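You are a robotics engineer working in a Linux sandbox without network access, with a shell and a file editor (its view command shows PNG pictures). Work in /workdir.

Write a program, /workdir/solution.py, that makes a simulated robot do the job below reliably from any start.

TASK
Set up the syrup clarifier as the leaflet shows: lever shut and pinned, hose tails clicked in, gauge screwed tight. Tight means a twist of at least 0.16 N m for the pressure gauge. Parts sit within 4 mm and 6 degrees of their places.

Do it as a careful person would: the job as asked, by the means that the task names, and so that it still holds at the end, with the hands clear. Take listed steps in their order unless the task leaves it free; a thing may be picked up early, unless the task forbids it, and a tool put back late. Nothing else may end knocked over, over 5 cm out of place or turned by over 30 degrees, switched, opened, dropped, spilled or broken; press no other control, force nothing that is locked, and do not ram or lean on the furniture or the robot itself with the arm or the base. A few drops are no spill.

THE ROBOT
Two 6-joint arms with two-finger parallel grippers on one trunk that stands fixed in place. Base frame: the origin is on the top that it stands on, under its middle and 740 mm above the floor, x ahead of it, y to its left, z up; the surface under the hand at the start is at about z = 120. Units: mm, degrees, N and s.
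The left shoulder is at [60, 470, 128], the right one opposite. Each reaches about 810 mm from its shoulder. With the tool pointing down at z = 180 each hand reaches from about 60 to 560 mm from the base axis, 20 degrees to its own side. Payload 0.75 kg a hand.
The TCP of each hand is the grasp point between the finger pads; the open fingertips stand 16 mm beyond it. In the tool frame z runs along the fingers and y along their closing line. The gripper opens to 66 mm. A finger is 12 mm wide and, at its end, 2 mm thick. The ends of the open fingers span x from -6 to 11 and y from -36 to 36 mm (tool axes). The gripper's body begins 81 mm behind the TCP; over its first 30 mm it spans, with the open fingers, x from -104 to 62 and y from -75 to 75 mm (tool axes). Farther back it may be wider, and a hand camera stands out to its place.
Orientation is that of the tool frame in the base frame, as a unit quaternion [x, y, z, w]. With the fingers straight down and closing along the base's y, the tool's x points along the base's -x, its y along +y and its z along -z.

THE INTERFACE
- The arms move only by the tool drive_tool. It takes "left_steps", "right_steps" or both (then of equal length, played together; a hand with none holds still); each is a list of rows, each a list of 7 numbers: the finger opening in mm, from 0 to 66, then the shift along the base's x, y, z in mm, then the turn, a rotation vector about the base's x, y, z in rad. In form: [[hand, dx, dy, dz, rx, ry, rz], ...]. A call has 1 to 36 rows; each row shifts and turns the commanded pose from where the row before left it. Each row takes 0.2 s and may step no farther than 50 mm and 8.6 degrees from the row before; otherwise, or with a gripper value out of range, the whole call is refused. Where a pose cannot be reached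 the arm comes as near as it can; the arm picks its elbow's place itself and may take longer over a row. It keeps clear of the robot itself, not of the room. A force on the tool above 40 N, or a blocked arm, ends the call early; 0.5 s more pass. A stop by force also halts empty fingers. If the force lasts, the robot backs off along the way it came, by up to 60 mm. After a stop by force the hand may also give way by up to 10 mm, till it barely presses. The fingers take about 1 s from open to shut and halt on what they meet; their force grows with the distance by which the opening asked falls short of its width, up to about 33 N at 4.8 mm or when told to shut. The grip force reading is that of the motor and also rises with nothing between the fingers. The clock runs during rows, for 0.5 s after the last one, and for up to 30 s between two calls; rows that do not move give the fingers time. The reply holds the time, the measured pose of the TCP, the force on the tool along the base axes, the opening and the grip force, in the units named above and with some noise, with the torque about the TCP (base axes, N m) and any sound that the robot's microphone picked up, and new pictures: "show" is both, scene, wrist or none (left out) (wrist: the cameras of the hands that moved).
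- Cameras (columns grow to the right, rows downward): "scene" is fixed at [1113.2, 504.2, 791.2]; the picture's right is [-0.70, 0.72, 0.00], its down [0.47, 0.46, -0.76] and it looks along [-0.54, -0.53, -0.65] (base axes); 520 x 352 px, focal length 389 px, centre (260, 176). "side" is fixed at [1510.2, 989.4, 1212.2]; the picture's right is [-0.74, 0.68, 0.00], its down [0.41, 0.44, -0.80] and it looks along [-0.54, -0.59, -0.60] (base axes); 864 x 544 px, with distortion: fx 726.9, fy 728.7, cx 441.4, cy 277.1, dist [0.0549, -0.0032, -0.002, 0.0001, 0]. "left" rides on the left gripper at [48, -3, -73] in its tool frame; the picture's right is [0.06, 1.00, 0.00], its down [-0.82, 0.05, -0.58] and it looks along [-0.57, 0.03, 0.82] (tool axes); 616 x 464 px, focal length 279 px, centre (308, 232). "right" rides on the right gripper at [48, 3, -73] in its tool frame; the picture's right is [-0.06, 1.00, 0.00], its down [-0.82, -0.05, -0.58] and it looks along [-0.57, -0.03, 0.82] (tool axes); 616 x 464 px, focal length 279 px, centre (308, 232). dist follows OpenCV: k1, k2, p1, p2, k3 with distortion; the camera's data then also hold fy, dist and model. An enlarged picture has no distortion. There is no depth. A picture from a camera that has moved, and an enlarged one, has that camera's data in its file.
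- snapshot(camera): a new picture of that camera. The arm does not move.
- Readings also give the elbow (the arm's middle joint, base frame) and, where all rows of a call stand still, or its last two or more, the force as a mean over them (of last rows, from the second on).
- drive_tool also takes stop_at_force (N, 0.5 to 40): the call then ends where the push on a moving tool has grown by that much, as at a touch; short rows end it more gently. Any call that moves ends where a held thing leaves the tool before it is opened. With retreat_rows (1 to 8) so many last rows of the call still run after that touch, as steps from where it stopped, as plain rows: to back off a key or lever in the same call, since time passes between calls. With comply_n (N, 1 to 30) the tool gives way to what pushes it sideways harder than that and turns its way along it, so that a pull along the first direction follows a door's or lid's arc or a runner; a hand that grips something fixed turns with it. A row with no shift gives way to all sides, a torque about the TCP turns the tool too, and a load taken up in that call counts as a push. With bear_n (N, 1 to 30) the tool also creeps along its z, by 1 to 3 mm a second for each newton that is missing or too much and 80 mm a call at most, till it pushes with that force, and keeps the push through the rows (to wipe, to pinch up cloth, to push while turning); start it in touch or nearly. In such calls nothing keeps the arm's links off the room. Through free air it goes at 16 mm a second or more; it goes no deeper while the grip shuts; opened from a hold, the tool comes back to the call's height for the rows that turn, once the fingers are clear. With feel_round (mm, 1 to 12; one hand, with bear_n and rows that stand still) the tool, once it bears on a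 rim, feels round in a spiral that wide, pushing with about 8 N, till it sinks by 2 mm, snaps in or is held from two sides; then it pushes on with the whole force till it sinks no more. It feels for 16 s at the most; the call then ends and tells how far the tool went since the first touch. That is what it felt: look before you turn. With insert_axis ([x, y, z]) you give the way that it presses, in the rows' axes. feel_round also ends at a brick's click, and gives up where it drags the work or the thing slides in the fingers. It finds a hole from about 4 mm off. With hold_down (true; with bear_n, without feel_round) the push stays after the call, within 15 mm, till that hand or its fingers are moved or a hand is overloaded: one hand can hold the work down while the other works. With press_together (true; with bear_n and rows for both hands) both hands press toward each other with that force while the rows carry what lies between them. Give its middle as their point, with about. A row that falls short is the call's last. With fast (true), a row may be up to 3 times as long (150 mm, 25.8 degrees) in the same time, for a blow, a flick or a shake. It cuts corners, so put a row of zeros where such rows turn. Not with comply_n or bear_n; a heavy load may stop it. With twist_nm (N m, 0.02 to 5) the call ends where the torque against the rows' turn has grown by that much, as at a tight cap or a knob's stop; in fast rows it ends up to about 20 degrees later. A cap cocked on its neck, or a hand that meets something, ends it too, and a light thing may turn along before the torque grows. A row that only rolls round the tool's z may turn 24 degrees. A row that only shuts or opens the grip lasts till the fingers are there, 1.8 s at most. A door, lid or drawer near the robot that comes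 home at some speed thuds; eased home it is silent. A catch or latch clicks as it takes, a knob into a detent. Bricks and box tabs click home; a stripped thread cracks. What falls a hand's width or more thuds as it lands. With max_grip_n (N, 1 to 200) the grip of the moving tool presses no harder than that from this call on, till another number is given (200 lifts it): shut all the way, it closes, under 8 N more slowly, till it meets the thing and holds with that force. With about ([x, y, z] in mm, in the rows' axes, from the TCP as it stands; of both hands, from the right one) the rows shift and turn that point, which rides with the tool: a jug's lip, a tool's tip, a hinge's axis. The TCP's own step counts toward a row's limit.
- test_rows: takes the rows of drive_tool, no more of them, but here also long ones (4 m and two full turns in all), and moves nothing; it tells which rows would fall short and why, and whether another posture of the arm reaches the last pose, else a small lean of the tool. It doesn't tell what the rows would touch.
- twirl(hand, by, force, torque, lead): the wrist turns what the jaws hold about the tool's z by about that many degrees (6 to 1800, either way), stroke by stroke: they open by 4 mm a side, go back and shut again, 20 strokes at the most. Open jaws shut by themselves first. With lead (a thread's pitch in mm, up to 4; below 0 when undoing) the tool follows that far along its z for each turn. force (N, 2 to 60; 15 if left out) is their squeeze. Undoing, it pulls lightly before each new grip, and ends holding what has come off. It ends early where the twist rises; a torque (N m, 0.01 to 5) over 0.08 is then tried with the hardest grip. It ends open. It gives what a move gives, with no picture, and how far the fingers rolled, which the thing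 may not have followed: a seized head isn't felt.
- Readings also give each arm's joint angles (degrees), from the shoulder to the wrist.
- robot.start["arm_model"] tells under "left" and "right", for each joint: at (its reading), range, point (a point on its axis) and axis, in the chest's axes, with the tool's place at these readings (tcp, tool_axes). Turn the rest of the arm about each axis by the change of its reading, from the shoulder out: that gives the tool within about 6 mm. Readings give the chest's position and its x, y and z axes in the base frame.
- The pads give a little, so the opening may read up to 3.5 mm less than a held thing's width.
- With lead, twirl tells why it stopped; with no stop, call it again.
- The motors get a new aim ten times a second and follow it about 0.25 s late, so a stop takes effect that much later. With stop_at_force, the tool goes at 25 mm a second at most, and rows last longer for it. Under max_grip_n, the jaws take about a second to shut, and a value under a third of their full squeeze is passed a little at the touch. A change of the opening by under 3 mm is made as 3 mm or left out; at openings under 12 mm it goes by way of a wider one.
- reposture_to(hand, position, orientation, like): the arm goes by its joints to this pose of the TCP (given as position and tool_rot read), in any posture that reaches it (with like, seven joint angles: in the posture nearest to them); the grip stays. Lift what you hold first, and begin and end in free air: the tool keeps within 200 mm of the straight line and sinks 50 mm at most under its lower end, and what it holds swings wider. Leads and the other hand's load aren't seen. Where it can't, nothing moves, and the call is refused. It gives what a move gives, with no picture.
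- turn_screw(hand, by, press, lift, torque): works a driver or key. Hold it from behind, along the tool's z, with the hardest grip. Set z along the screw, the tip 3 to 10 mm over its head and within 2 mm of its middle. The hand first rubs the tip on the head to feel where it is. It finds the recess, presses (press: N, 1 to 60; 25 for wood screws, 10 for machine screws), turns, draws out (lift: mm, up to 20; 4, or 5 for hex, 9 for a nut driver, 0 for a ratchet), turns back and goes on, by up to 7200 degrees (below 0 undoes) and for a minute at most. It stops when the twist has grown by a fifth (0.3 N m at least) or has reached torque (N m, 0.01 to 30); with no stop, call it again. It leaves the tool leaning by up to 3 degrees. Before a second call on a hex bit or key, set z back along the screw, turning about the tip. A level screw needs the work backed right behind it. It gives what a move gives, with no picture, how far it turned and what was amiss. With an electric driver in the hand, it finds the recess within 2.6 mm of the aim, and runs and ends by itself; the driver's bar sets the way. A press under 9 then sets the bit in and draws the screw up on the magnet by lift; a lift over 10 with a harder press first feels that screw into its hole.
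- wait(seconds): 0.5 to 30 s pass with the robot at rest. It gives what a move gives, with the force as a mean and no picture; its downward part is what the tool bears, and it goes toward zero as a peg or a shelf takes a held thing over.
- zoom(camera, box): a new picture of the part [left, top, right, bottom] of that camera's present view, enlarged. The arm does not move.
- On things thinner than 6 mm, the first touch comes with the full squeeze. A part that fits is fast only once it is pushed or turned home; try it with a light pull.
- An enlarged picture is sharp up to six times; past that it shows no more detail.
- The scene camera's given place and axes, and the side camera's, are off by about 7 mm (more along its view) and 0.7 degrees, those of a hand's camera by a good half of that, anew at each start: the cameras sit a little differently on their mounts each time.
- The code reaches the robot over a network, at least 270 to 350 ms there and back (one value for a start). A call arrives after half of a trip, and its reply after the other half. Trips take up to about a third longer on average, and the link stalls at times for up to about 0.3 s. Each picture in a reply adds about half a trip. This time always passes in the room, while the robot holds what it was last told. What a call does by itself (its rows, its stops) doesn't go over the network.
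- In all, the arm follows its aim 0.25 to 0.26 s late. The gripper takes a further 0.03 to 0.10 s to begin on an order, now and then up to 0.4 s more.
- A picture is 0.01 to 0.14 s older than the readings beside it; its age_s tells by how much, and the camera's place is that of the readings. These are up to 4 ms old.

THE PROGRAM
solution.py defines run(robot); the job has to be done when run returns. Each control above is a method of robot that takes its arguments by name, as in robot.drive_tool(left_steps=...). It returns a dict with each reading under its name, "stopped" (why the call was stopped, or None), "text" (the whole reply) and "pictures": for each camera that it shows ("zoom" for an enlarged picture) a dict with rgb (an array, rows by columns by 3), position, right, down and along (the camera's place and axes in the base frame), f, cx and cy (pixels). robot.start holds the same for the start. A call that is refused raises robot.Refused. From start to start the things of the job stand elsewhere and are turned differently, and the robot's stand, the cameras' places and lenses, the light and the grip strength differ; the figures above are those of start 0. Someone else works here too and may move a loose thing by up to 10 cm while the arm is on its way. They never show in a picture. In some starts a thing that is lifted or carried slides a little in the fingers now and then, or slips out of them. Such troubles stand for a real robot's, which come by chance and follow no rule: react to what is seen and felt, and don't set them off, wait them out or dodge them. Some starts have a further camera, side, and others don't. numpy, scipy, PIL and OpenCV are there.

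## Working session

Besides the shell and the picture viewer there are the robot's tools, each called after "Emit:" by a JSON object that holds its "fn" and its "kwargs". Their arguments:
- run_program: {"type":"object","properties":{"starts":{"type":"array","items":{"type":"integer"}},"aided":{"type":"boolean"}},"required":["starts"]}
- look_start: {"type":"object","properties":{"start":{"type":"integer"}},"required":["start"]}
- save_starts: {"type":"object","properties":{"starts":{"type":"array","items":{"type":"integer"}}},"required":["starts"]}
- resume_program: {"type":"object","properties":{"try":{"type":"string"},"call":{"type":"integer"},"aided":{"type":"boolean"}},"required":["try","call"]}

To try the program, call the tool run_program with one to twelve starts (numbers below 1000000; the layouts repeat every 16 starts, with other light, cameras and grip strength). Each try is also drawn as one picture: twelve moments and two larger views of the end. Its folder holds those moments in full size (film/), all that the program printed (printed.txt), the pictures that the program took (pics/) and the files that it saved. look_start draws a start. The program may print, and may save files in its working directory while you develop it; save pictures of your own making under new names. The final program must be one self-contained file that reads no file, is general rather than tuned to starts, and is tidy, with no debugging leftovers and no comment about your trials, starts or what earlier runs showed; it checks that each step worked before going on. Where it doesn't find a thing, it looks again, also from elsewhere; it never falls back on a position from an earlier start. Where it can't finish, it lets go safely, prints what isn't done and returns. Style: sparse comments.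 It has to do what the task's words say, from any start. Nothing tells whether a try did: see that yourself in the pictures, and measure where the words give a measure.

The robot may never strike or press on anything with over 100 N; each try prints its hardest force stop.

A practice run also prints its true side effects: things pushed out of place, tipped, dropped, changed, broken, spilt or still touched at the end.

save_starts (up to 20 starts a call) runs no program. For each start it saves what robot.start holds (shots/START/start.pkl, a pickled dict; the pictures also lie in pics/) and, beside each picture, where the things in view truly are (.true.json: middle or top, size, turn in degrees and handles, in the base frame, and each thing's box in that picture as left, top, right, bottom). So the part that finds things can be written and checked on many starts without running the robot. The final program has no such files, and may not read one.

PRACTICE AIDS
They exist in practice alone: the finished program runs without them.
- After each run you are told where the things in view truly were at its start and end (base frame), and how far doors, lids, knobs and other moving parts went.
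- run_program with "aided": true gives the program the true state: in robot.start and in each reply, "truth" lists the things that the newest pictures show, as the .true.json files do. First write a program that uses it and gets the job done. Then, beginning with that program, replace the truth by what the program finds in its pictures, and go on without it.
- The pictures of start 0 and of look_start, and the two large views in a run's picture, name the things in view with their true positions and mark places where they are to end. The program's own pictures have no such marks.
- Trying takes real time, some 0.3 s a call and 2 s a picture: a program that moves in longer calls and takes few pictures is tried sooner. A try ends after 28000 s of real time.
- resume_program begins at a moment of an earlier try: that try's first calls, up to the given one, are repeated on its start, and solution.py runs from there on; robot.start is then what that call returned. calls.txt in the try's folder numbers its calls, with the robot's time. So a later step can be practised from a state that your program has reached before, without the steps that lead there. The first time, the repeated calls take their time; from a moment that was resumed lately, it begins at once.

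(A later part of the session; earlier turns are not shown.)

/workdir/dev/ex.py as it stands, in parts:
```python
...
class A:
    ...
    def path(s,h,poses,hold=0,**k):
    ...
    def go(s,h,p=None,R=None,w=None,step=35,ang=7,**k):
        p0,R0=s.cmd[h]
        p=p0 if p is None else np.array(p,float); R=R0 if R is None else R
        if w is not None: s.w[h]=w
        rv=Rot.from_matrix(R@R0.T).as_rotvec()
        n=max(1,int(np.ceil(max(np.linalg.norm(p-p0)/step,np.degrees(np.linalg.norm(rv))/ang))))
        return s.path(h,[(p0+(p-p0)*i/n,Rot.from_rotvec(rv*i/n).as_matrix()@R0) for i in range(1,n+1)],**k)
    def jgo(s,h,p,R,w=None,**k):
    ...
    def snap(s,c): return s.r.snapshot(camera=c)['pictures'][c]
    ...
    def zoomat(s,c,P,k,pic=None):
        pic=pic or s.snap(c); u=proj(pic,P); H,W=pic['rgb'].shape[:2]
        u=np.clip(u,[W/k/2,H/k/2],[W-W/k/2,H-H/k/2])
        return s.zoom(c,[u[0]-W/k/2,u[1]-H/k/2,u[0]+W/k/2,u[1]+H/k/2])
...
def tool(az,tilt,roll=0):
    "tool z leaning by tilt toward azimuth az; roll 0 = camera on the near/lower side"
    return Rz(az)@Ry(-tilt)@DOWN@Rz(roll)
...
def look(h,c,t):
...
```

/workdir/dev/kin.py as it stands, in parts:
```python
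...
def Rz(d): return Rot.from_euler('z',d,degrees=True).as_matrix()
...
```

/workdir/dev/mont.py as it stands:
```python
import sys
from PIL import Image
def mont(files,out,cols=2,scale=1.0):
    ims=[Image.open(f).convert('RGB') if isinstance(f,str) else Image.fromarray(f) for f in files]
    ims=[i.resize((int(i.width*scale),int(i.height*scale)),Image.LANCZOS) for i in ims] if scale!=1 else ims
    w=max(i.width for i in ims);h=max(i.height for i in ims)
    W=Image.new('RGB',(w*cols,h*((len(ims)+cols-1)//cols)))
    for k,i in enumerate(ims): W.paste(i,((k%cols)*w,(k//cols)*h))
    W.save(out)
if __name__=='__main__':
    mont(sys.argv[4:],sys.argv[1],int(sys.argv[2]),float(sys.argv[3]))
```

View /workdir/pics/m.png

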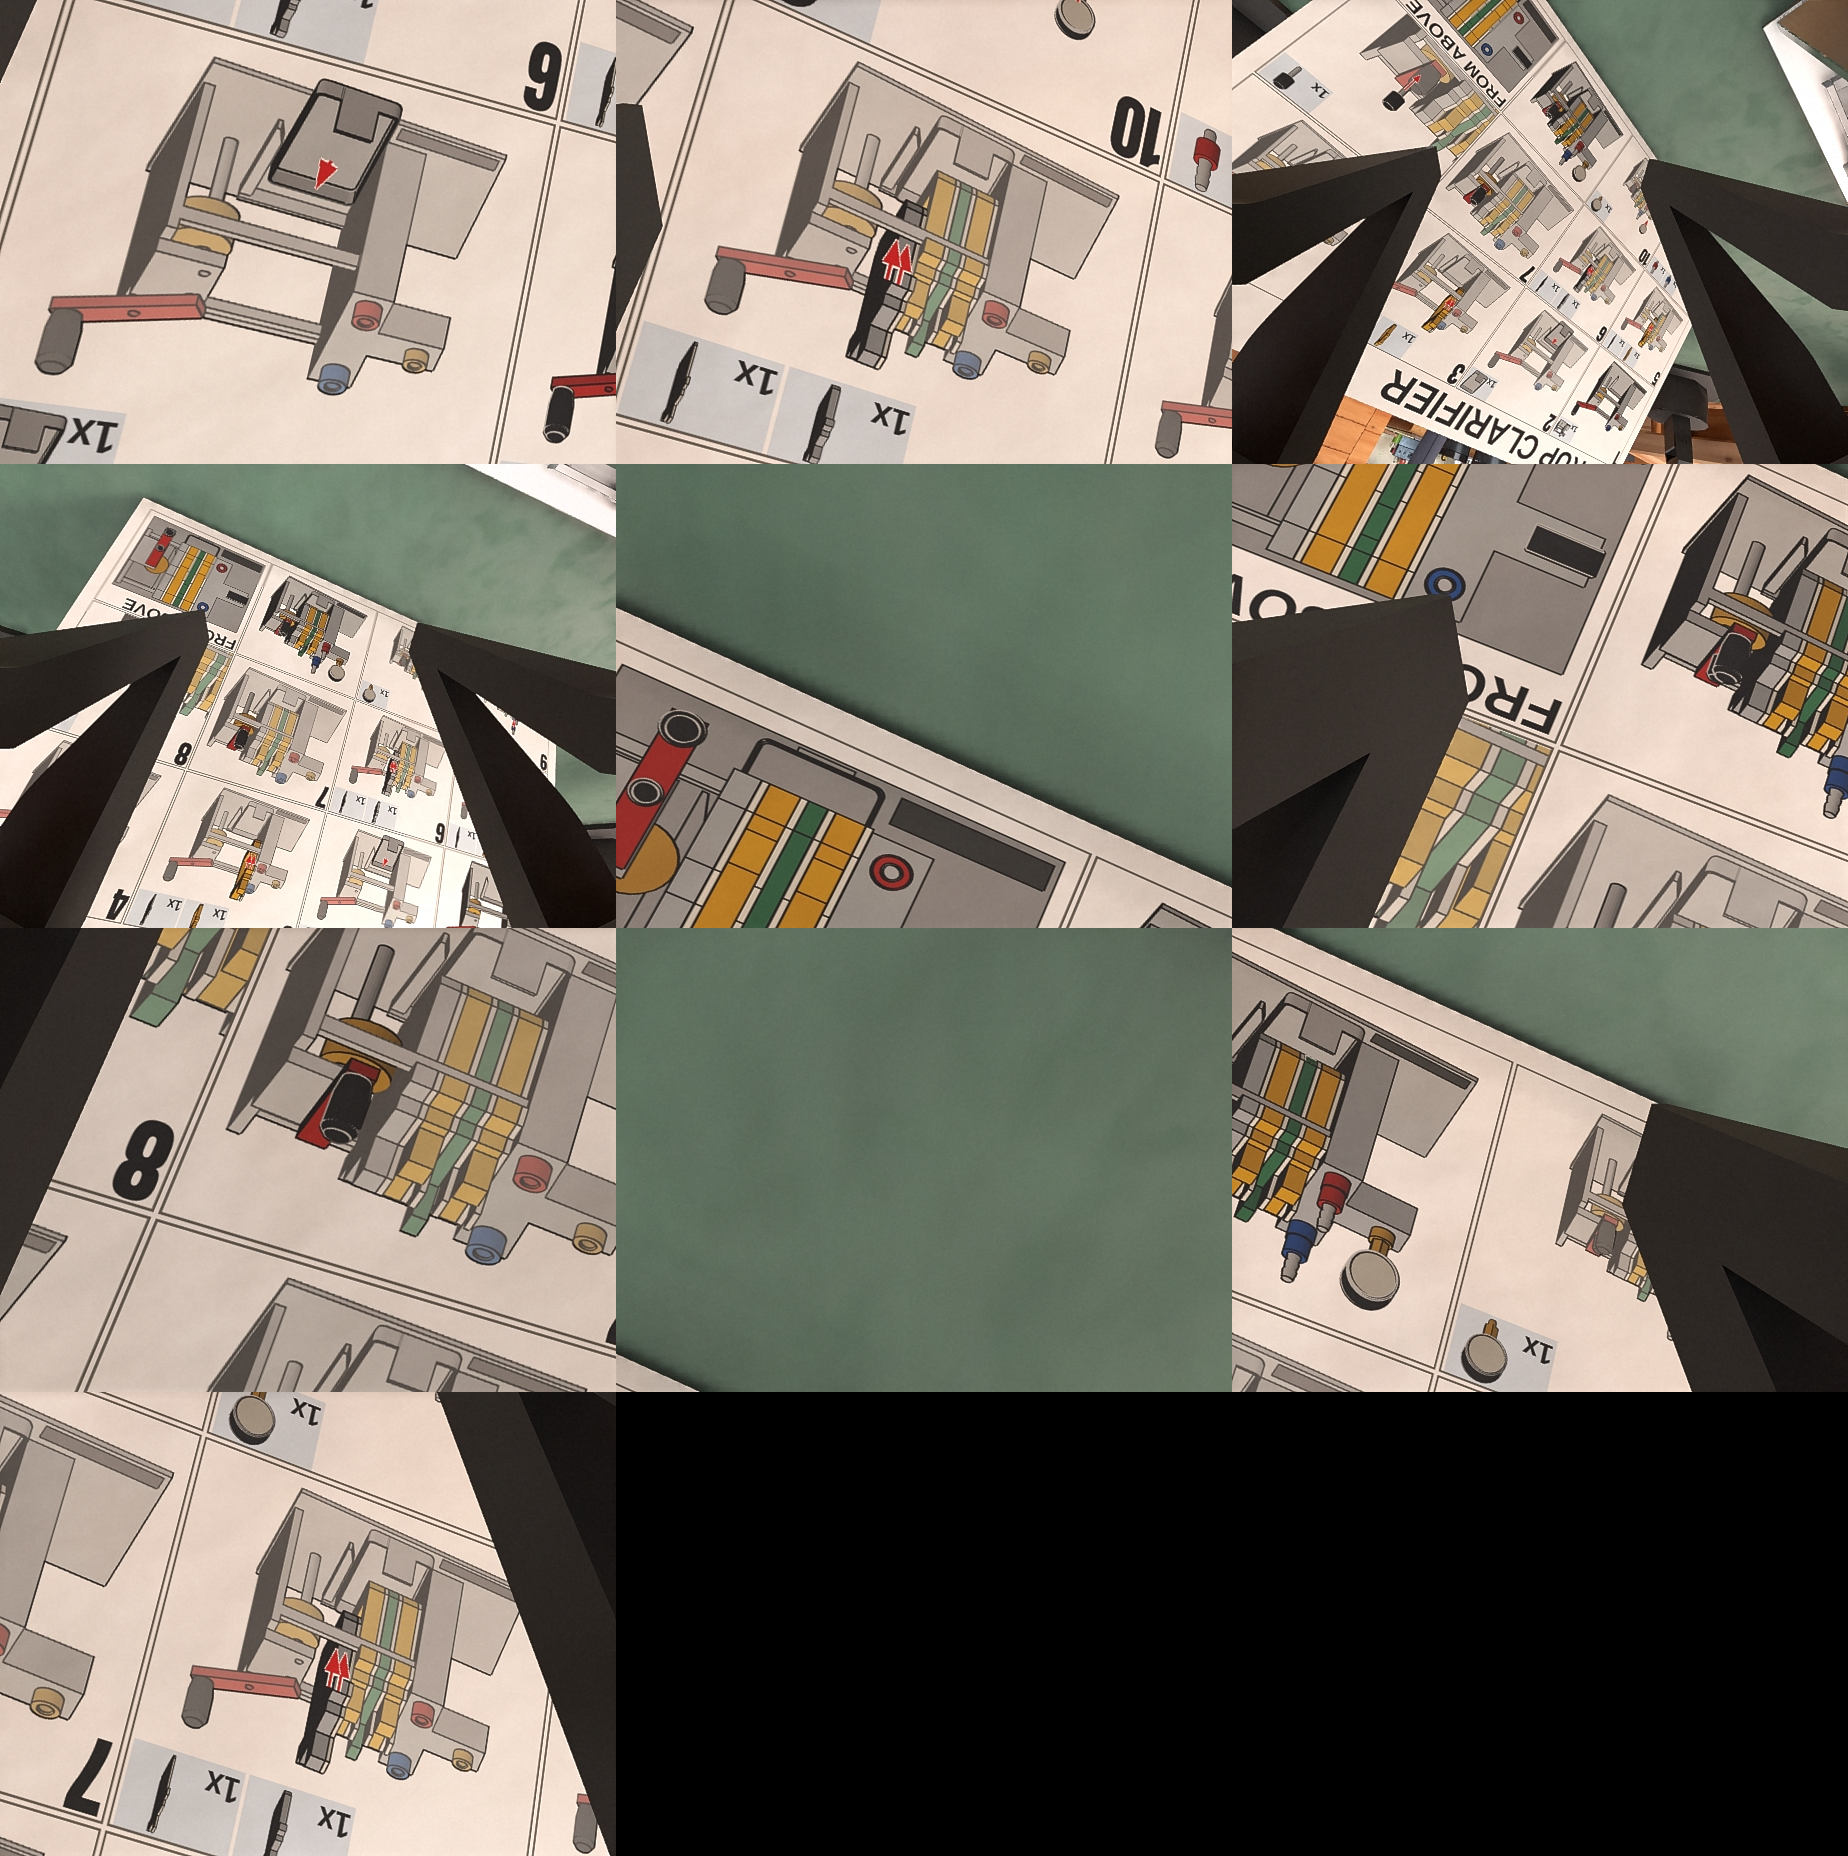

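```bash
cd /workdir; cat > solution.py <<'EOF'
import sys; sys.path.insert(0,'/workdir/dev')
from ex import *
def run(robot):
    a=A(robot)
    h='left'
    a.go(h,[400,200,300],tool(-40,20))
    def v(c,t,zs=()):
        a.jgo(h,*look(h,c,t)); pic=a.snap(h)
        for P,k in zs: a.zoomat(h,P,k,pic)
    v([420,130,300],[560,0,40],[([540,5,60],2)])
    v([420,0,290],[580,10,20],[([540,5,60],2)])
    v([540,10,340],[560,0,0],[([540,5,60],2)])
    v([640,120,290],[520,-20,40],[([540,5,60],2)])
    v([540,200,260],[560,-40,40],[([540,5,60],2)])
    v([480,250,260],[560,300,0],[([501,220,20],2.5),([622,363,19],5),([578,338,53],4),([495,361,65],4)])
    v([600,380,230],[540,300,0],[([501,220,20],2.5),([622,363,19],5),([578,338,53],4),([495,361,65],4)])
    a.jgo(h,[380,400,300],tool(-10,20))
    h='right'
    a.go(h,[400,-500,300],tool(0,20))
    v([450,-450,280],[570,-330,60],[([560,-360,110],2.5)])
    v([560,-300,330],[570,-290,0],[([560,-360,110],2.5),([560,-220,110],2.5)])
    v([430,-230,260],[600,-300,60],[([560,-300,110],2)])
    v([500,-160,290],[560,10,40],[([540,5,60],2)])
    v([620,-120,290],[520,10,40],[([540,5,60],2)])
    a.zoomat('side',[540,5,60],5); a.zoomat('scene',[540,5,60],3)
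EOF
```

```text
(no output)
```

Emit:
{"fn": "run_program", "kwargs": {"starts": [0]}}

```text
start 0: the program ran to its end; ended at 81 s after 51 calls; force stops 0; side effects: none; picture: runs/007_start0/film.png
truly, at the start (base frame, mm): syrup clarifier middle [540.0, 5.0, 71.0], turned 90.0 degrees; filter pad middle [560.0, -176.0, 80.0], turned 90.0 degrees; hollow frame middle [560.0, -344.0, 80.0], turned 90.0 degrees; filter pad middle [560.0, -210.0, 80.0], turned 90.0 degrees; ribbed plate middle [560.0, -377.0, 80.0], turned 90.0 degrees; filter pad middle [560.0, -243.0, 80.0], turned 90.0 degrees; hollow frame middle [560.0, -310.0, 80.0], turned 90.0 degrees; filter pad middle [560.0, -277.0, 80.0], turned 90.0 degrees; end plate middle [560.0, -411.0, 80.0], turned 90.0 degrees; drip pan middle [501.0, 220.0, 31.0], turned 44.0 degrees; lock pin middle [622.0, 363.0, 19.0], turned -98.0 degrees; hose tail middle [602.0, 332.0, 53.0], turned 75.0 degrees; hose tail middle [553.0, 345.0, 53.0], turned 75.0 degrees; pressure gauge middle [495.0, 361.0, 65.0], turned 75.0 degrees; lamp battery middle [320.0, -720.0, 141.0], turned 94.0 degrees; lamp battery middle [320.0, -800.0, 141.0], turned 97.0 degrees
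truly, at the end (base frame, mm): syrup clarifier middle [540.0, 7.0, 71.0], turned 91.0 degrees; filter pad middle [560.0, -176.0, 80.0], turned 90.0 degrees; hollow frame middle [560.0, -344.0, 80.0], turned 90.0 degrees; filter pad middle [560.0, -210.0, 80.0], turned 90.0 degrees; ribbed plate middle [560.0, -377.0, 80.0], turned 90.0 degrees; filter pad middle [560.0, -243.0, 80.0], turned 90.0 degrees; hollow frame middle [560.0, -310.0, 80.0], turned 90.0 degrees; filter pad middle [560.0, -277.0, 80.0], turned 90.0 degrees; end plate middle [560.0, -411.0, 80.0], turned 90.0 degrees; drip pan middle [501.0, 220.0, 31.0], turned 44.0 degrees; lock pin middle [622.0, 363.0, 19.0], turned -98.0 degrees; hose tail middle [602.0, 332.0, 53.0], turned 75.0 degrees; hose tail middle [553.0, 345.0, 53.0], turned 75.0 degrees; pressure gauge middle [495.0, 361.0, 65.0], turned 75.0 degrees; cam lever middle [518.0, 107.0, 103.0], turned to -0.0 degrees (shut 0.0, open 120.0); clarifier plate rack middle [560.0, -295.0, 48.0], turned 90.0 degrees
truly, parts that move: cam lever turns from 0 (shut) to 120 (open) degrees: 0 at the start, 0 to 0 on the way, -0 at the end
[503. 265. 177.] [ 20.  35.  49.  12. 106.  50.] 574 161
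jgo [503. 265. 177.] [ 20.  35.  49.  12. 106.  50.] 574
 left t 31.4 [495.7 254.4 176.2] err [ -7.4 -10.4  -0.8] [-3.1 -0.9 -7.8] F [0.3, -0.7, 1.4] [-0.02, -0.18, 0.02] w 66.1 0.0 q [21.1, 34.1, 0.0, 51.1, 13.3, 104.0, 42.8] None
look 190.0 [581. 354. 149.] [  16.   32.   59.  -10.   83. -117.] 555 133
jgo [581. 354. 149.] [  16.   32.   59.  -10.   83. -117.] 555
 left t 39.2 [571.4 341.5 134.6] err [ -9.4 -12.2 -14.3] [ 2.9  4.1 -7.4] F [9.6, -3.1, 1.7] [0.02, 0.19, 0.02] w 66.1 0.1 q [18.3, 34.1, 0.0, 58.3, -11.1, 85.1, -122.6] None
jgo [380 400 300] [ 13. -18.  97.  -1.  81.   3.] 444
 left t 45.9 [374.1 389.7 299.1] err [ -5.9 -10.3  -0.9] [ 2.   1.6 -8.6] F [3.8, -0.8, 2.3] [0.09, 0.08, 0.0] w 66.1 0.1 q [14.5, -17.2, 0.0, 96.3, -0.2, 83.0, -4.6] None
 right t 48.2 [ 402.  -500.3  297.6] err [ 2.  -0.3 -2.4] [-0.3  0.5 -0.1] F [4.4, -0.8, 3.4] [0.0, 0.1, 0.01] w 66.1 0.2 q [-6.1, -14.6, 0.0, 94.5, 1.8, 80.8, -6.1] None
look 0.0 [ 487. -414.  209.] [  8.  11.  79.  -0.  86. -44.] 503 191
jgo [ 487. -414.  209.] [  8.  11.  79.  -0.  86. -44.] 503
 right t 50.6 [ 483.8 -414.9  208.2] err [-2.9 -0.9 -1.1] [ 0.2 -0.1 -0.4] F [-5.8, -0.9, -2.3] [0.05, -0.1, -0.02] w 66.1 0.1 q [7.5, 10.6, 0.0, 80.2, -0.3, 85.3, -43.9] None
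look 3.0 [ 565. -296.  243.] [ 16.  11.  81.   9.  52. 163.] 497 229
jgo [ 565. -296.  243.] [ 16.  11.  81.   9.  52. 163.] 497
 right t 58.0 [ 563.9 -297.3  239.5] err [-0.9 -1.4 -3.3] [-0.7  2.4  0.7] F [1.0, -0.1, 0.0] [-0.08, 0.06, -0.01] w 66.1 0.0 q [16.0, 12.0, 0.0, 79.2, 9.4, 54.9, 162.3] None
look 0.0 [ 483. -251.  194.] [27. 13. 80.  0. 72. 62.] 500 171
jgo [ 483. -251.  194.] [27. 13. 80.  0. 72. 62.] 500
 right t 63.4 [ 484.  -252.2  194.4] err [ 0.8 -0.9  0.4] [-1.1  0.2 -0.6] F [0.4, 0.3, 0.5] [0.02, 0.01, -0.02] w 66.1 0.1 q [27.5, 13.9, 0.0, 79.2, -0.6, 73.2, 62.4] None
look 5.0 [ 518. -114.  218.] [ 44.  35.  43. -17.  83. -68.] 582 189
jgo [ 518. -114.  218.] [ 44.  35.  43. -17.  83. -68.] 582
 right t 69.5 [ 516.5 -115.   212.9] err [-1.9 -1.3 -5.3] [0.1 0.8 0.1] F [-6.7, -4.6, -2.2] [0.0, 0.06, 0.01] w 66.1 0.1 q [43.4, 34.6, 0.0, 45.0, -16.4, 82.1, -67.6] None
look 162.0 [592. -80. 217.] [ 25.  50.  28.  42.  73. 164.] 600 170
jgo [592. -80. 217.] [ 25.  50.  28.  42.  73. 164.] 600
 right t 78.5 [592.3 -79.7 210.1] err [-0.1  0.4 -7.2] [-1.2  1.6  1. ] F [-4.6, -2.8, -0.2] [-0.05, -0.08, -0.02] w 66.1 0.1 q [25.1, 55.6, 0.0, 16.6, 40.7, 79.3, 168.0] None
```

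```bash
cd /workdir; d=$(ls -d runs/* | tail -1); ls $d/pics/*.png | xargs -n1 basename | tr '\n' ' '; python3 dev/mont.py pics/m.png 3 1 $(ls $d/pics/*zoom.png | head -9)
```

```text
000_left.png 000_right.png 000_scene.png 000_side.png 003_left.png 004_zoom.png 007_left.png 008_zoom.png 011_left.png 012_zoom.png 014_left.png 015_zoom.png 019_left.png 020_zoom.png 023_left.png 024_zoom.png 025_zoom.png 026_zoom.png 027_zoom.png 030_left.png 031_zoom.png 032_zoom.png 033_zoom.png 034_zoom.png 039_right.png 041_zoom.png 044_right.png 045_zoom.png 046_zoom.png 049_right.png 050_zoom.png 053_right.png 054_zoom.png 057_right.png 058_zoom.png 059_side.png 060_zoom.png 061_scene.png 062_zoom.png 
```

View /workdir/pics/m.png

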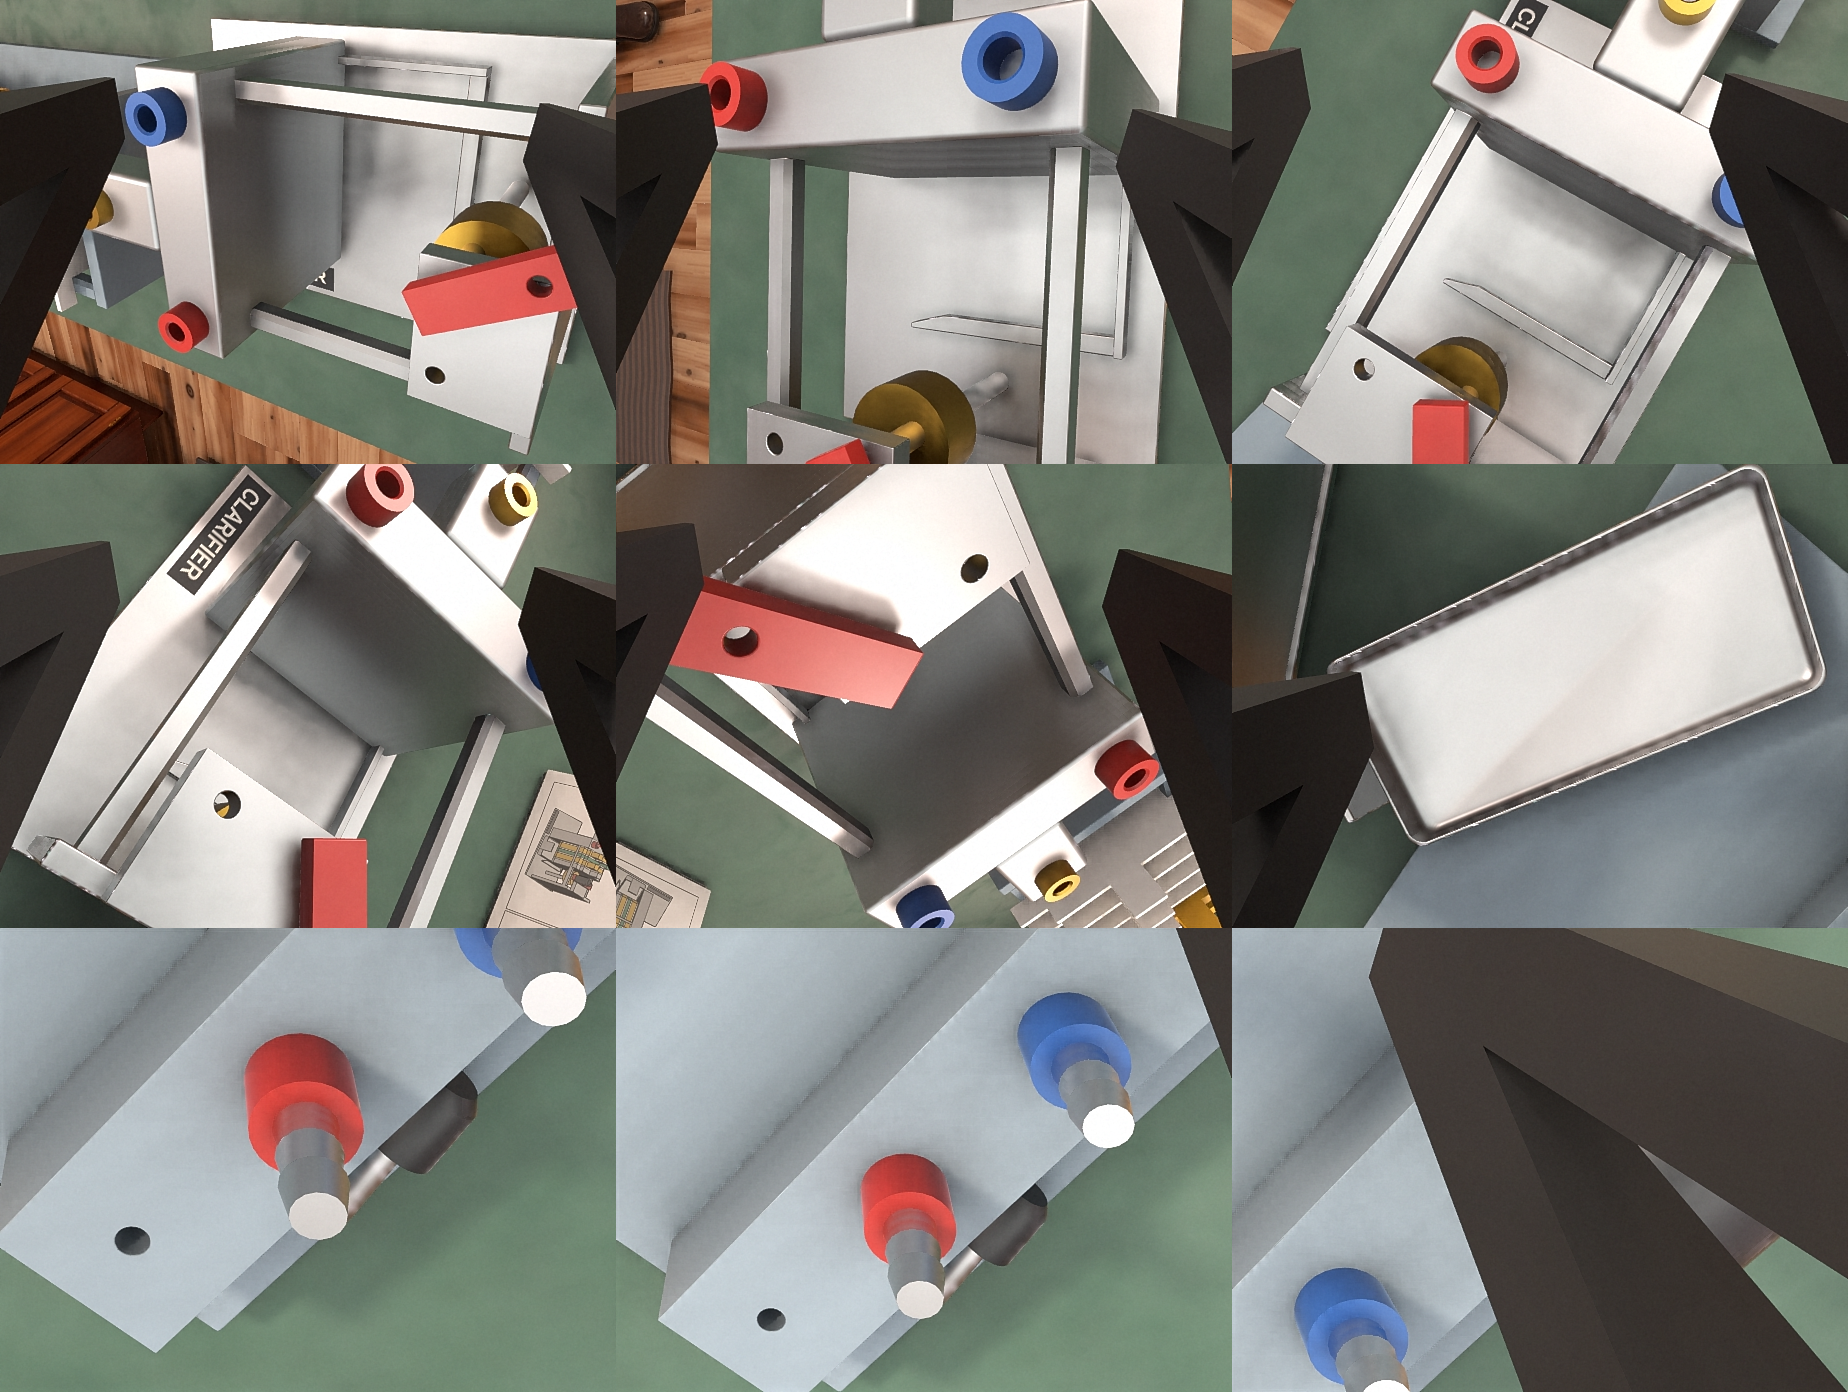

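```bash
cd /workdir; d=runs/007_start0; head -22 $d/printed.txt | cut -c1-230; python3 dev/mont.py pics/m.png 3 1 $d/pics/{003_left,007_left,030_left,031_zoom,032_zoom,034_zoom,039_right,044_right,045_zoom,049_right,053_right,057_right}.png
```

```text
 left t 2.1 [402.1 198.2 295.7] err [ 2.1 -1.8 -4.3] [ 0.2  1.4 -0.2] F [5.9, -2.6, 3.7] [0.09, 0.02, 0.03] w 66.1 0.1 q [37.8, 3.8, 0.0, 74.4, 1.5, 83.1, -2.3] None
look 8.0 [456.  95. 228.] [34. 35. 43. 28. 94. 34.] 583 198
jgo [456.  95. 228.] [34. 35. 43. 28. 94. 34.] 583
 left t 4.4 [454.4  95.8 227.5] err [-1.2  1.3 -1. ] [0.2 0.  0.5] F [-6.9, 4.0, -2.7] [-0.02, -0.12, 0.05] w 66.1 0.1 q [33.7, 34.2, 0.0, 44.3, 27.7, 93.4, 33.6] None
look 1.0 [464.   0. 215.] [ 49.  24.  69.   2.  41. 128.] 530 183
jgo [464.   0. 215.] [ 49.  24.  69.   2.  41. 128.] 530
 left t 9.0 [464.6   0.2 199. ] err [  0.2  -0.  -15.7] [2.5 0.8 0.4] F [5.8, -5.9, 0.9] [0.08, 0.1, -0.03] w 66.1 0.0 q [49.3, 26.1, 0.0, 68.8, -0.1, 42.4, 129.6] None
look 336.0 [546.   5. 253.] [ 42.  52.  11.   6.  79. 166.] 618 238
jgo [546.   5. 253.] [ 42.  52.  11.   6.  79. 166.] 618
 left t 12.0 [530.9   1.4 244.3] err [ -7.7 -10.8  -3.3] [ 3.9 -4.8 -5.5] F [-3.8, 3.6, -0.5] [-0.02, -0.1, 0.01] w 66.1 0.0 q [44.0, 49.5, 0.0, 16.3, 3.2, 75.8, 159.5] None
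look 404.0 [608.  79. 220.] [ 23.  59.  11.  45.  82. 167.] 621 168
jgo [608.  79. 220.] [ 23.  59.  11.  45.  82. 167.] 621
 left t 15.2 [589.3  77.1 211.5] err [-5.7 -7.  -3.5] [ 2.2 -7.1 -3.3] F [2.3, -0.7, 1.9] [0.02, 0.0, -0.05] w 66.1 0.1 q [25.0, 50.9, 0.0, 26.6, 43.7, 74.4, 155.4] None
look 0.0 [547. 137. 200.] [ 34.  31.  55.   1.  69. -81.] 563 170
jgo [547. 137. 200.] [ 34.  31.  55.   1.  69. -81.] 563
 left t 25.4 [540.1 127.  181.8] err [ -6.8 -10.1 -17.9] [ 5.2  1.  -7. ] F [9.0, -6.6, 2.5] [0.1, 0.07, -0.01] w 66.1 0.0 q [35.6, 34.1, 0.0, 51.3, -0.2, 73.0, -86.9] None
look 47.0 [503. 265. 177.] [ 20.  35.  49.  12. 106.  50.] 574 161
jgo [503. 265. 177.] [ 20.  35.  49.  12. 106.  50.] 574
 left t 31.4 [495.7 254.4 176.2] err [ -7.4 -10.4  -0.8] [-3.1 -0.9 -7.8] F [0.3, -0.7, 1.4] [-0.02, -0.18, 0.02] w 66.1 0.0 q [21.1, 34.1, 0.0, 51.1, 13.3, 104.0, 42.8] None
look 190.0 [581. 354. 149.] [  16.   32.   59.  -10.   83. -117.] 555 133
jgo [581. 354. 149.] [  16.   32.   59.  -10.   83. -117.] 555
 left t 39.2 [571.4 341.5 134.6] err [ -9.4 -12.2 -14.3] [ 2.9  4.1 -7.4] F [9.6, -3.1, 1.7] [0.02, 0.19, 0.02] w 66.1 0.1 q [18.3, 34.1, 0.0, 58.3, -11.1, 85.1, -122.6] None
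```

View /workdir/pics/m.png

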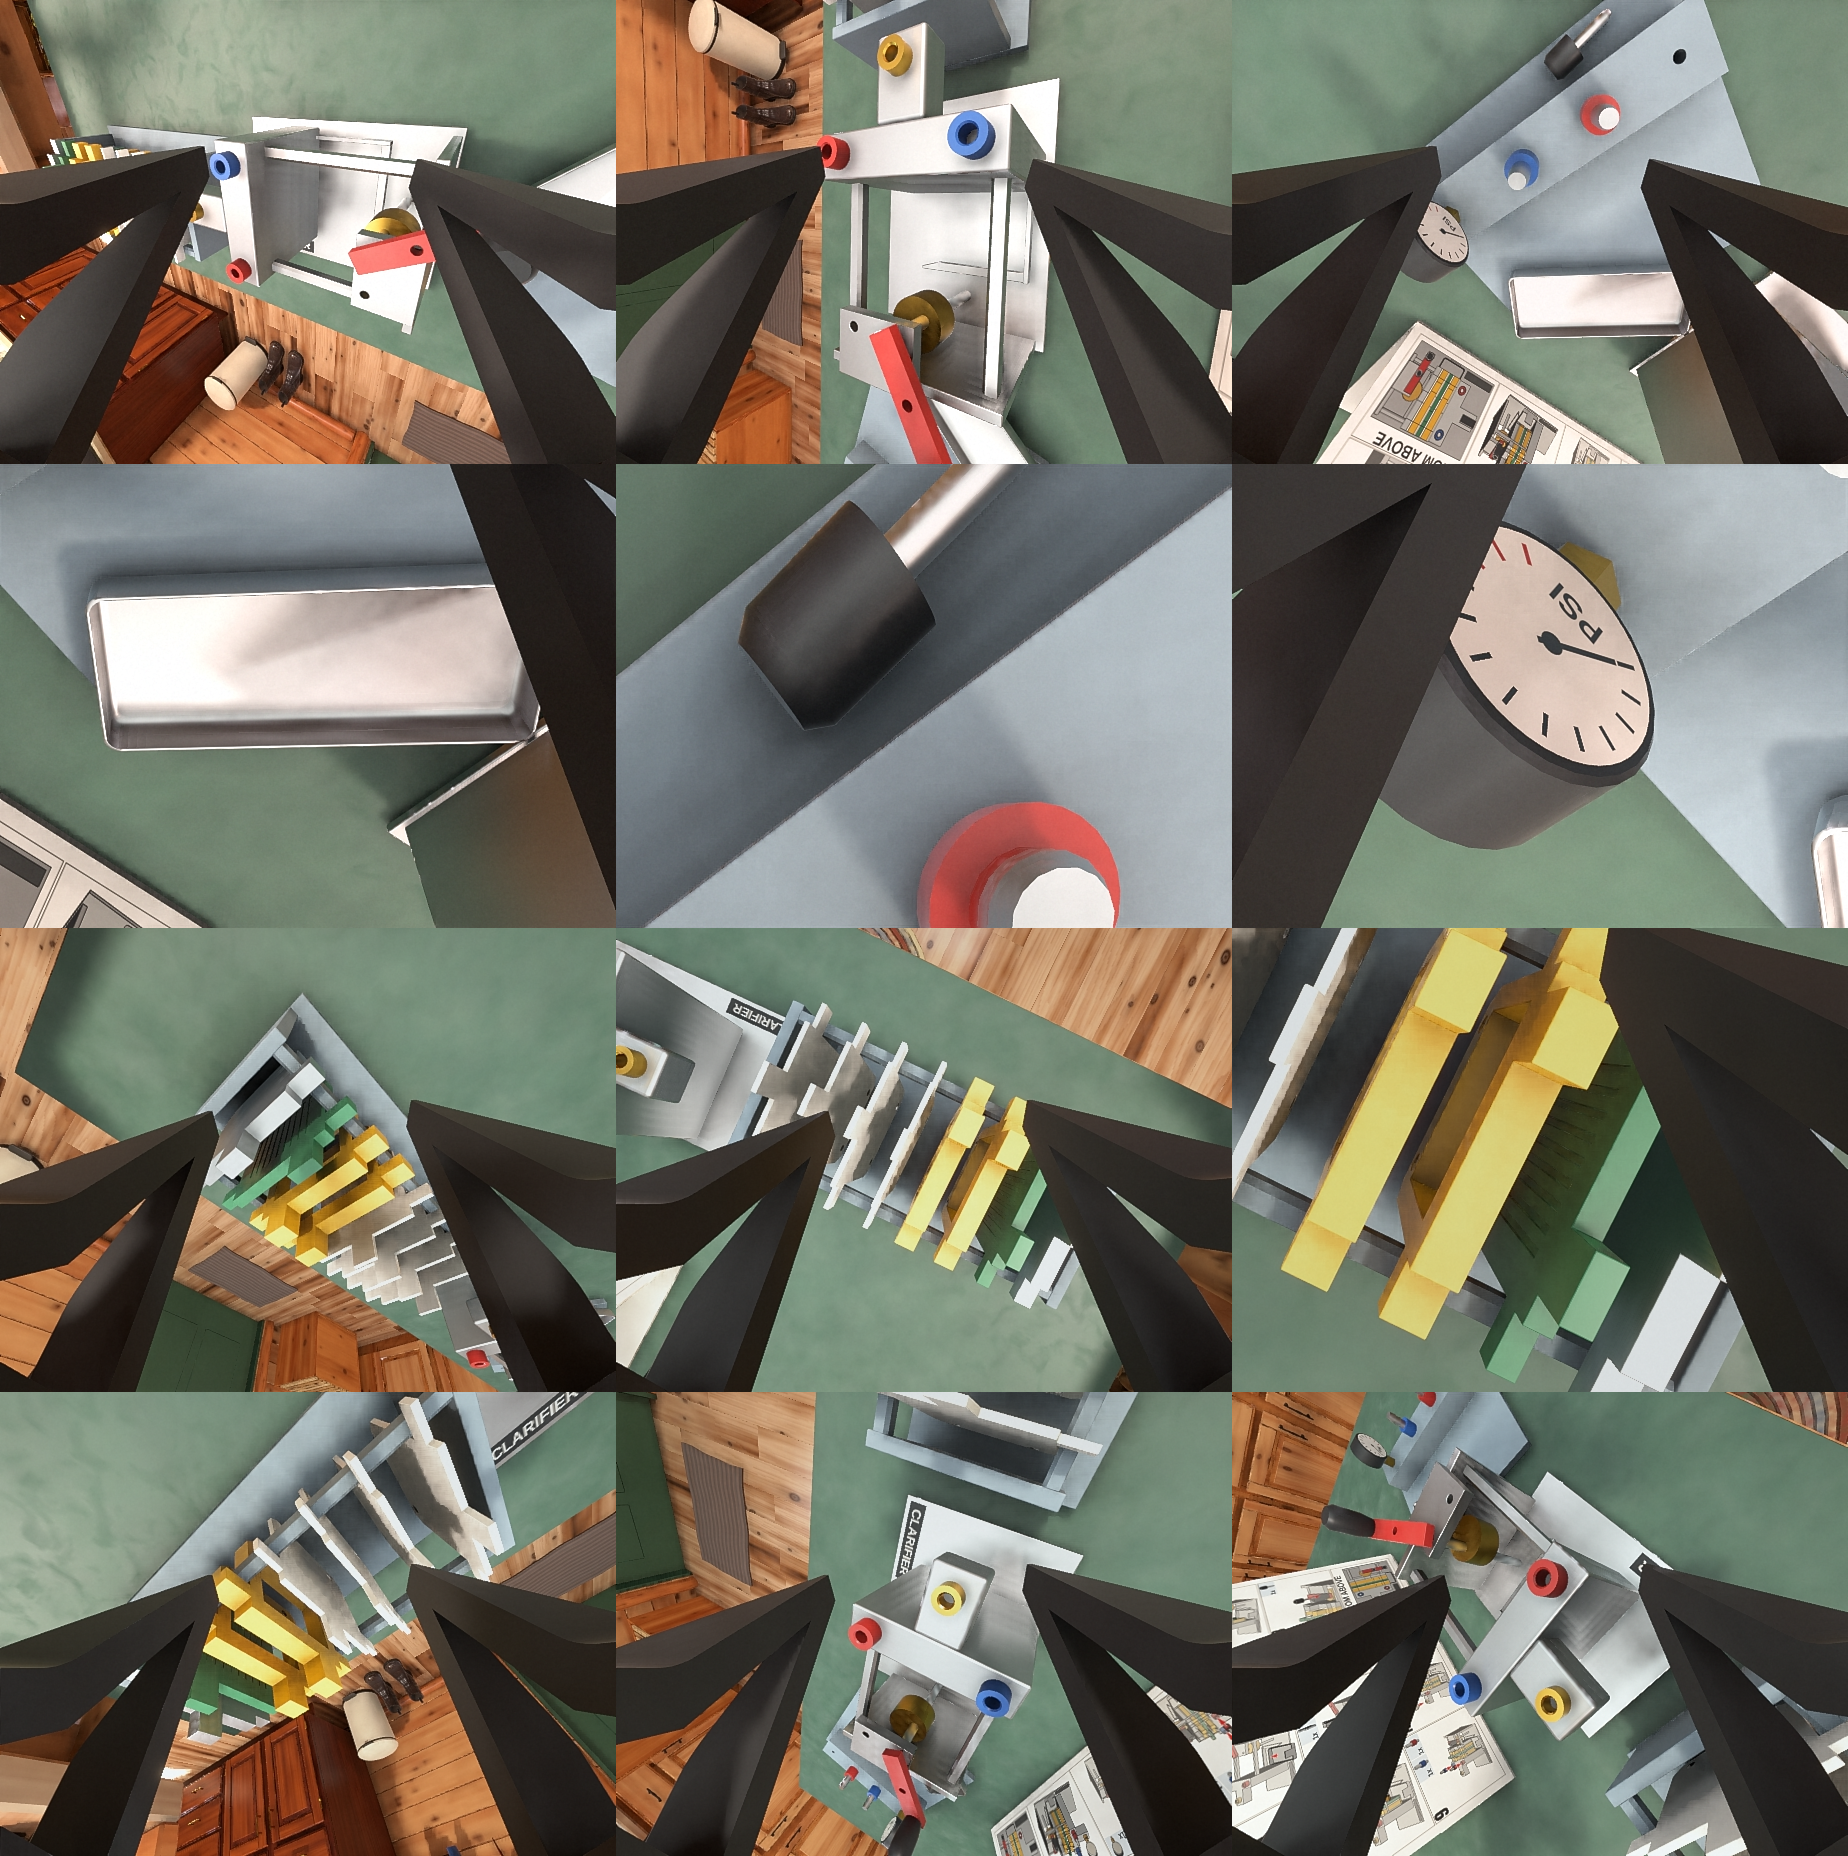

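```bash
cd /workdir
cat > dev/pic.py <<'EOF'
import numpy as np, json
from PIL import Image
def load(path):
    d=json.load(open(path[:-4]+'.json'))
    d={k:(np.array(v,float) if isinstance(v,list) else v) for k,v in d.items()}
    d['rgb']=np.array(Image.open(path).convert('RGB')); return d
def ray(p,u,v): return p['along']+p['right']*(u-p['cx'])/p['f']+p['down']*(v-p['cy'])/p['f']
def atz(p,u,v,z):
    r=ray(p,u,v); return p['position']+r*(z-p['position'][2])/r[2]
def height(p,top,bot,z0):
    B=atz(p,*bot,z0); r=ray(p,*top); t=((B-p['position'])[:2]@r[:2])/(r[:2]@r[:2]); return (p['position']+t*r)[2]
EOF
python3 -c "
import sys; sys.path.insert(0,'dev')
from pic import *; from kin import *
np.set_printoptions(suppress=True,precision=1)
D='runs/004_start3/pics/'
a,b,c,d,e,f=[load(D+'%03d_zoom.png'%i) for i in range(5,11)]
c0=atz(b,855,141,5)
R=Rz(85)
def L(p,u,v,z): return R.T@(atz(p,u,v,z)-c0)+[119,-87.5,5]
print('head h',height(b,(545,152),(522,360),5), 'wall h',height(a,(632,338),(601,524),5))
for n,p,u,v,z in [('blue',a,141,368,142),('red',a,356,500,142),('port',a,155,517,132),('headc',b,545,152,132),('headc2',b,597,108,132),('headbot',b,522,360,5),('headbot back',b,250,178,5),('wallbot',a,601,524,5),('wallbot back',a,329,365,5),('wall',a,632,338,118),('wall',a,642,330,118),('wall',a,350,172,118),('brk',a,399,276,126),('brk',a,535,354,126),('brk',a,607,291,126),('brk hole',a,520,324,126),('lev hole',a,457,190,135),('lev',a,422,272,135),('lev',a,466,277,135),('knob',a,478,45,170),('post',a,416,492,5),('pb',b,269,128,122),('pb',b,341,168,122),('pb',b,432,92,122),('guide',b,660,165,5),('label',b,617,353,5),('label',b,587,335,5)]:
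    print(n,L(p,u,v,z))
print('rack')
o=atz(e,751,387,6)
for n,p,u,v,z in [('base',e,751,387,6),('base',f,128,384,6),('endwall',e,726,242,110),('endwall',e,420,70,110),('padtab',e,564,140,141),('padtab',e,508,108,141),('pad',e,655,228,121),('pad',e,417,94,121),('ear',e,702,268,113),('ear',e,371,86,113),('ftab',f,514,126,141),('ftab',f,568,158,141),('ftab',f,596,133,141),('gtab',f,315,106,141),('gtab',f,370,137,141),('endwall',f,141,272,110),('endwall',f,462,485,110),('endwall',f,478,470,110)]:
    print(n,atz(p,u,v,z))
print('tray')
for n,p,u,v,z in [('base',c,698,353,11),('base',d,668,52,11),('blk',c,661,321,41),('blk',c,610,375,41),('blk',c,216,150,41),('hole',c,599,326,41),('red',c,518,211,76),('blue',c,418,157,76),('g',c,290,155,41)]:
    print(n,atz(p,u,v,z))
print(height(c,(610,375),(597,420),11))
"
```

```text
head h 128.4582519835351 wall h 113.28304171298737
blue [-39.3  58.7 142. ]
red [-37.2 -38.9 142. ]
port [-83.7  14.7 132. ]
headc [-53.8 -57.1 132. ]
headc2 [-25.6 -58.5 132. ]
headbot [-51.2 -55.7   5. ]
headbot back [-51.7  78.4   5. ]
wallbot [114.6 -54.6   5. ]
wallbot back [110.   78.1   5. ]
wall [110.4 -56.  118. ]
wall [116.1 -56.5 118. ]
wall [109.   76.5 118. ]
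brk [ 71.6  24.5 126. ]
brk [ 73.6 -37.4 126. ]
brk [117.  -38.6 126. ]
brk hole [ 82.  -24.2 126. ]
lev hole [114.3  30.7 135. ]
lev [ 71.8  14.7 135. ]
lev [ 80.6   0.8 135. ]
knob [151.2  52.7 170. ]
post [79.6 10.3  5. ]
pb [-103.3   28.5  122. ]
pb [-100.5   -2.7  122. ]
pb [-51.7  -4.8 122. ]
guide [ 58.8 -37.5   5. ]
label [-25.  -80.5   5. ]
label [-25.7 -66.9   5. ]
rack
base [ 630.2 -258.9    6. ]
base [ 472.9 -556.     6. ]
endwall [ 623.4 -276.6  110. ]
endwall [ 494.8 -278.2  110. ]
padtab [ 566.2 -293.4  141. ]
padtab [ 542.9 -293.5  141. ]
pad [ 604.5 -293.1  121. ]
pad [ 505.2 -294.4  121. ]
ear [ 623.9 -292.5  113. ]
ear [ 486.5 -296.1  113. ]
ftab [ 570.6 -462.2  141. ]
ftab [ 591.7 -461.6  141. ]
ftab [ 593.3 -448.7  141. ]
gtab [ 514.5 -494.   141. ]
gtab [ 536.  -492.8  141. ]
endwall [ 495.2 -561.7  110. ]
endwall [ 624.6 -560.9  110. ]
endwall [ 625.4 -553.9  110. ]
tray
base [651.6 260.4  11. ]
base [651.3 261.3  11. ]
blk [639.8 237.9  41. ]
blk [637.6 198.   41. ]
blk [439.  217.2  41. ]
hole [620.6 220.2  41. ]
red [574.  224.7  76. ]
blue [525.1 228.5  76. ]
g [466.  233.2  41. ]
37.68062001053477
```

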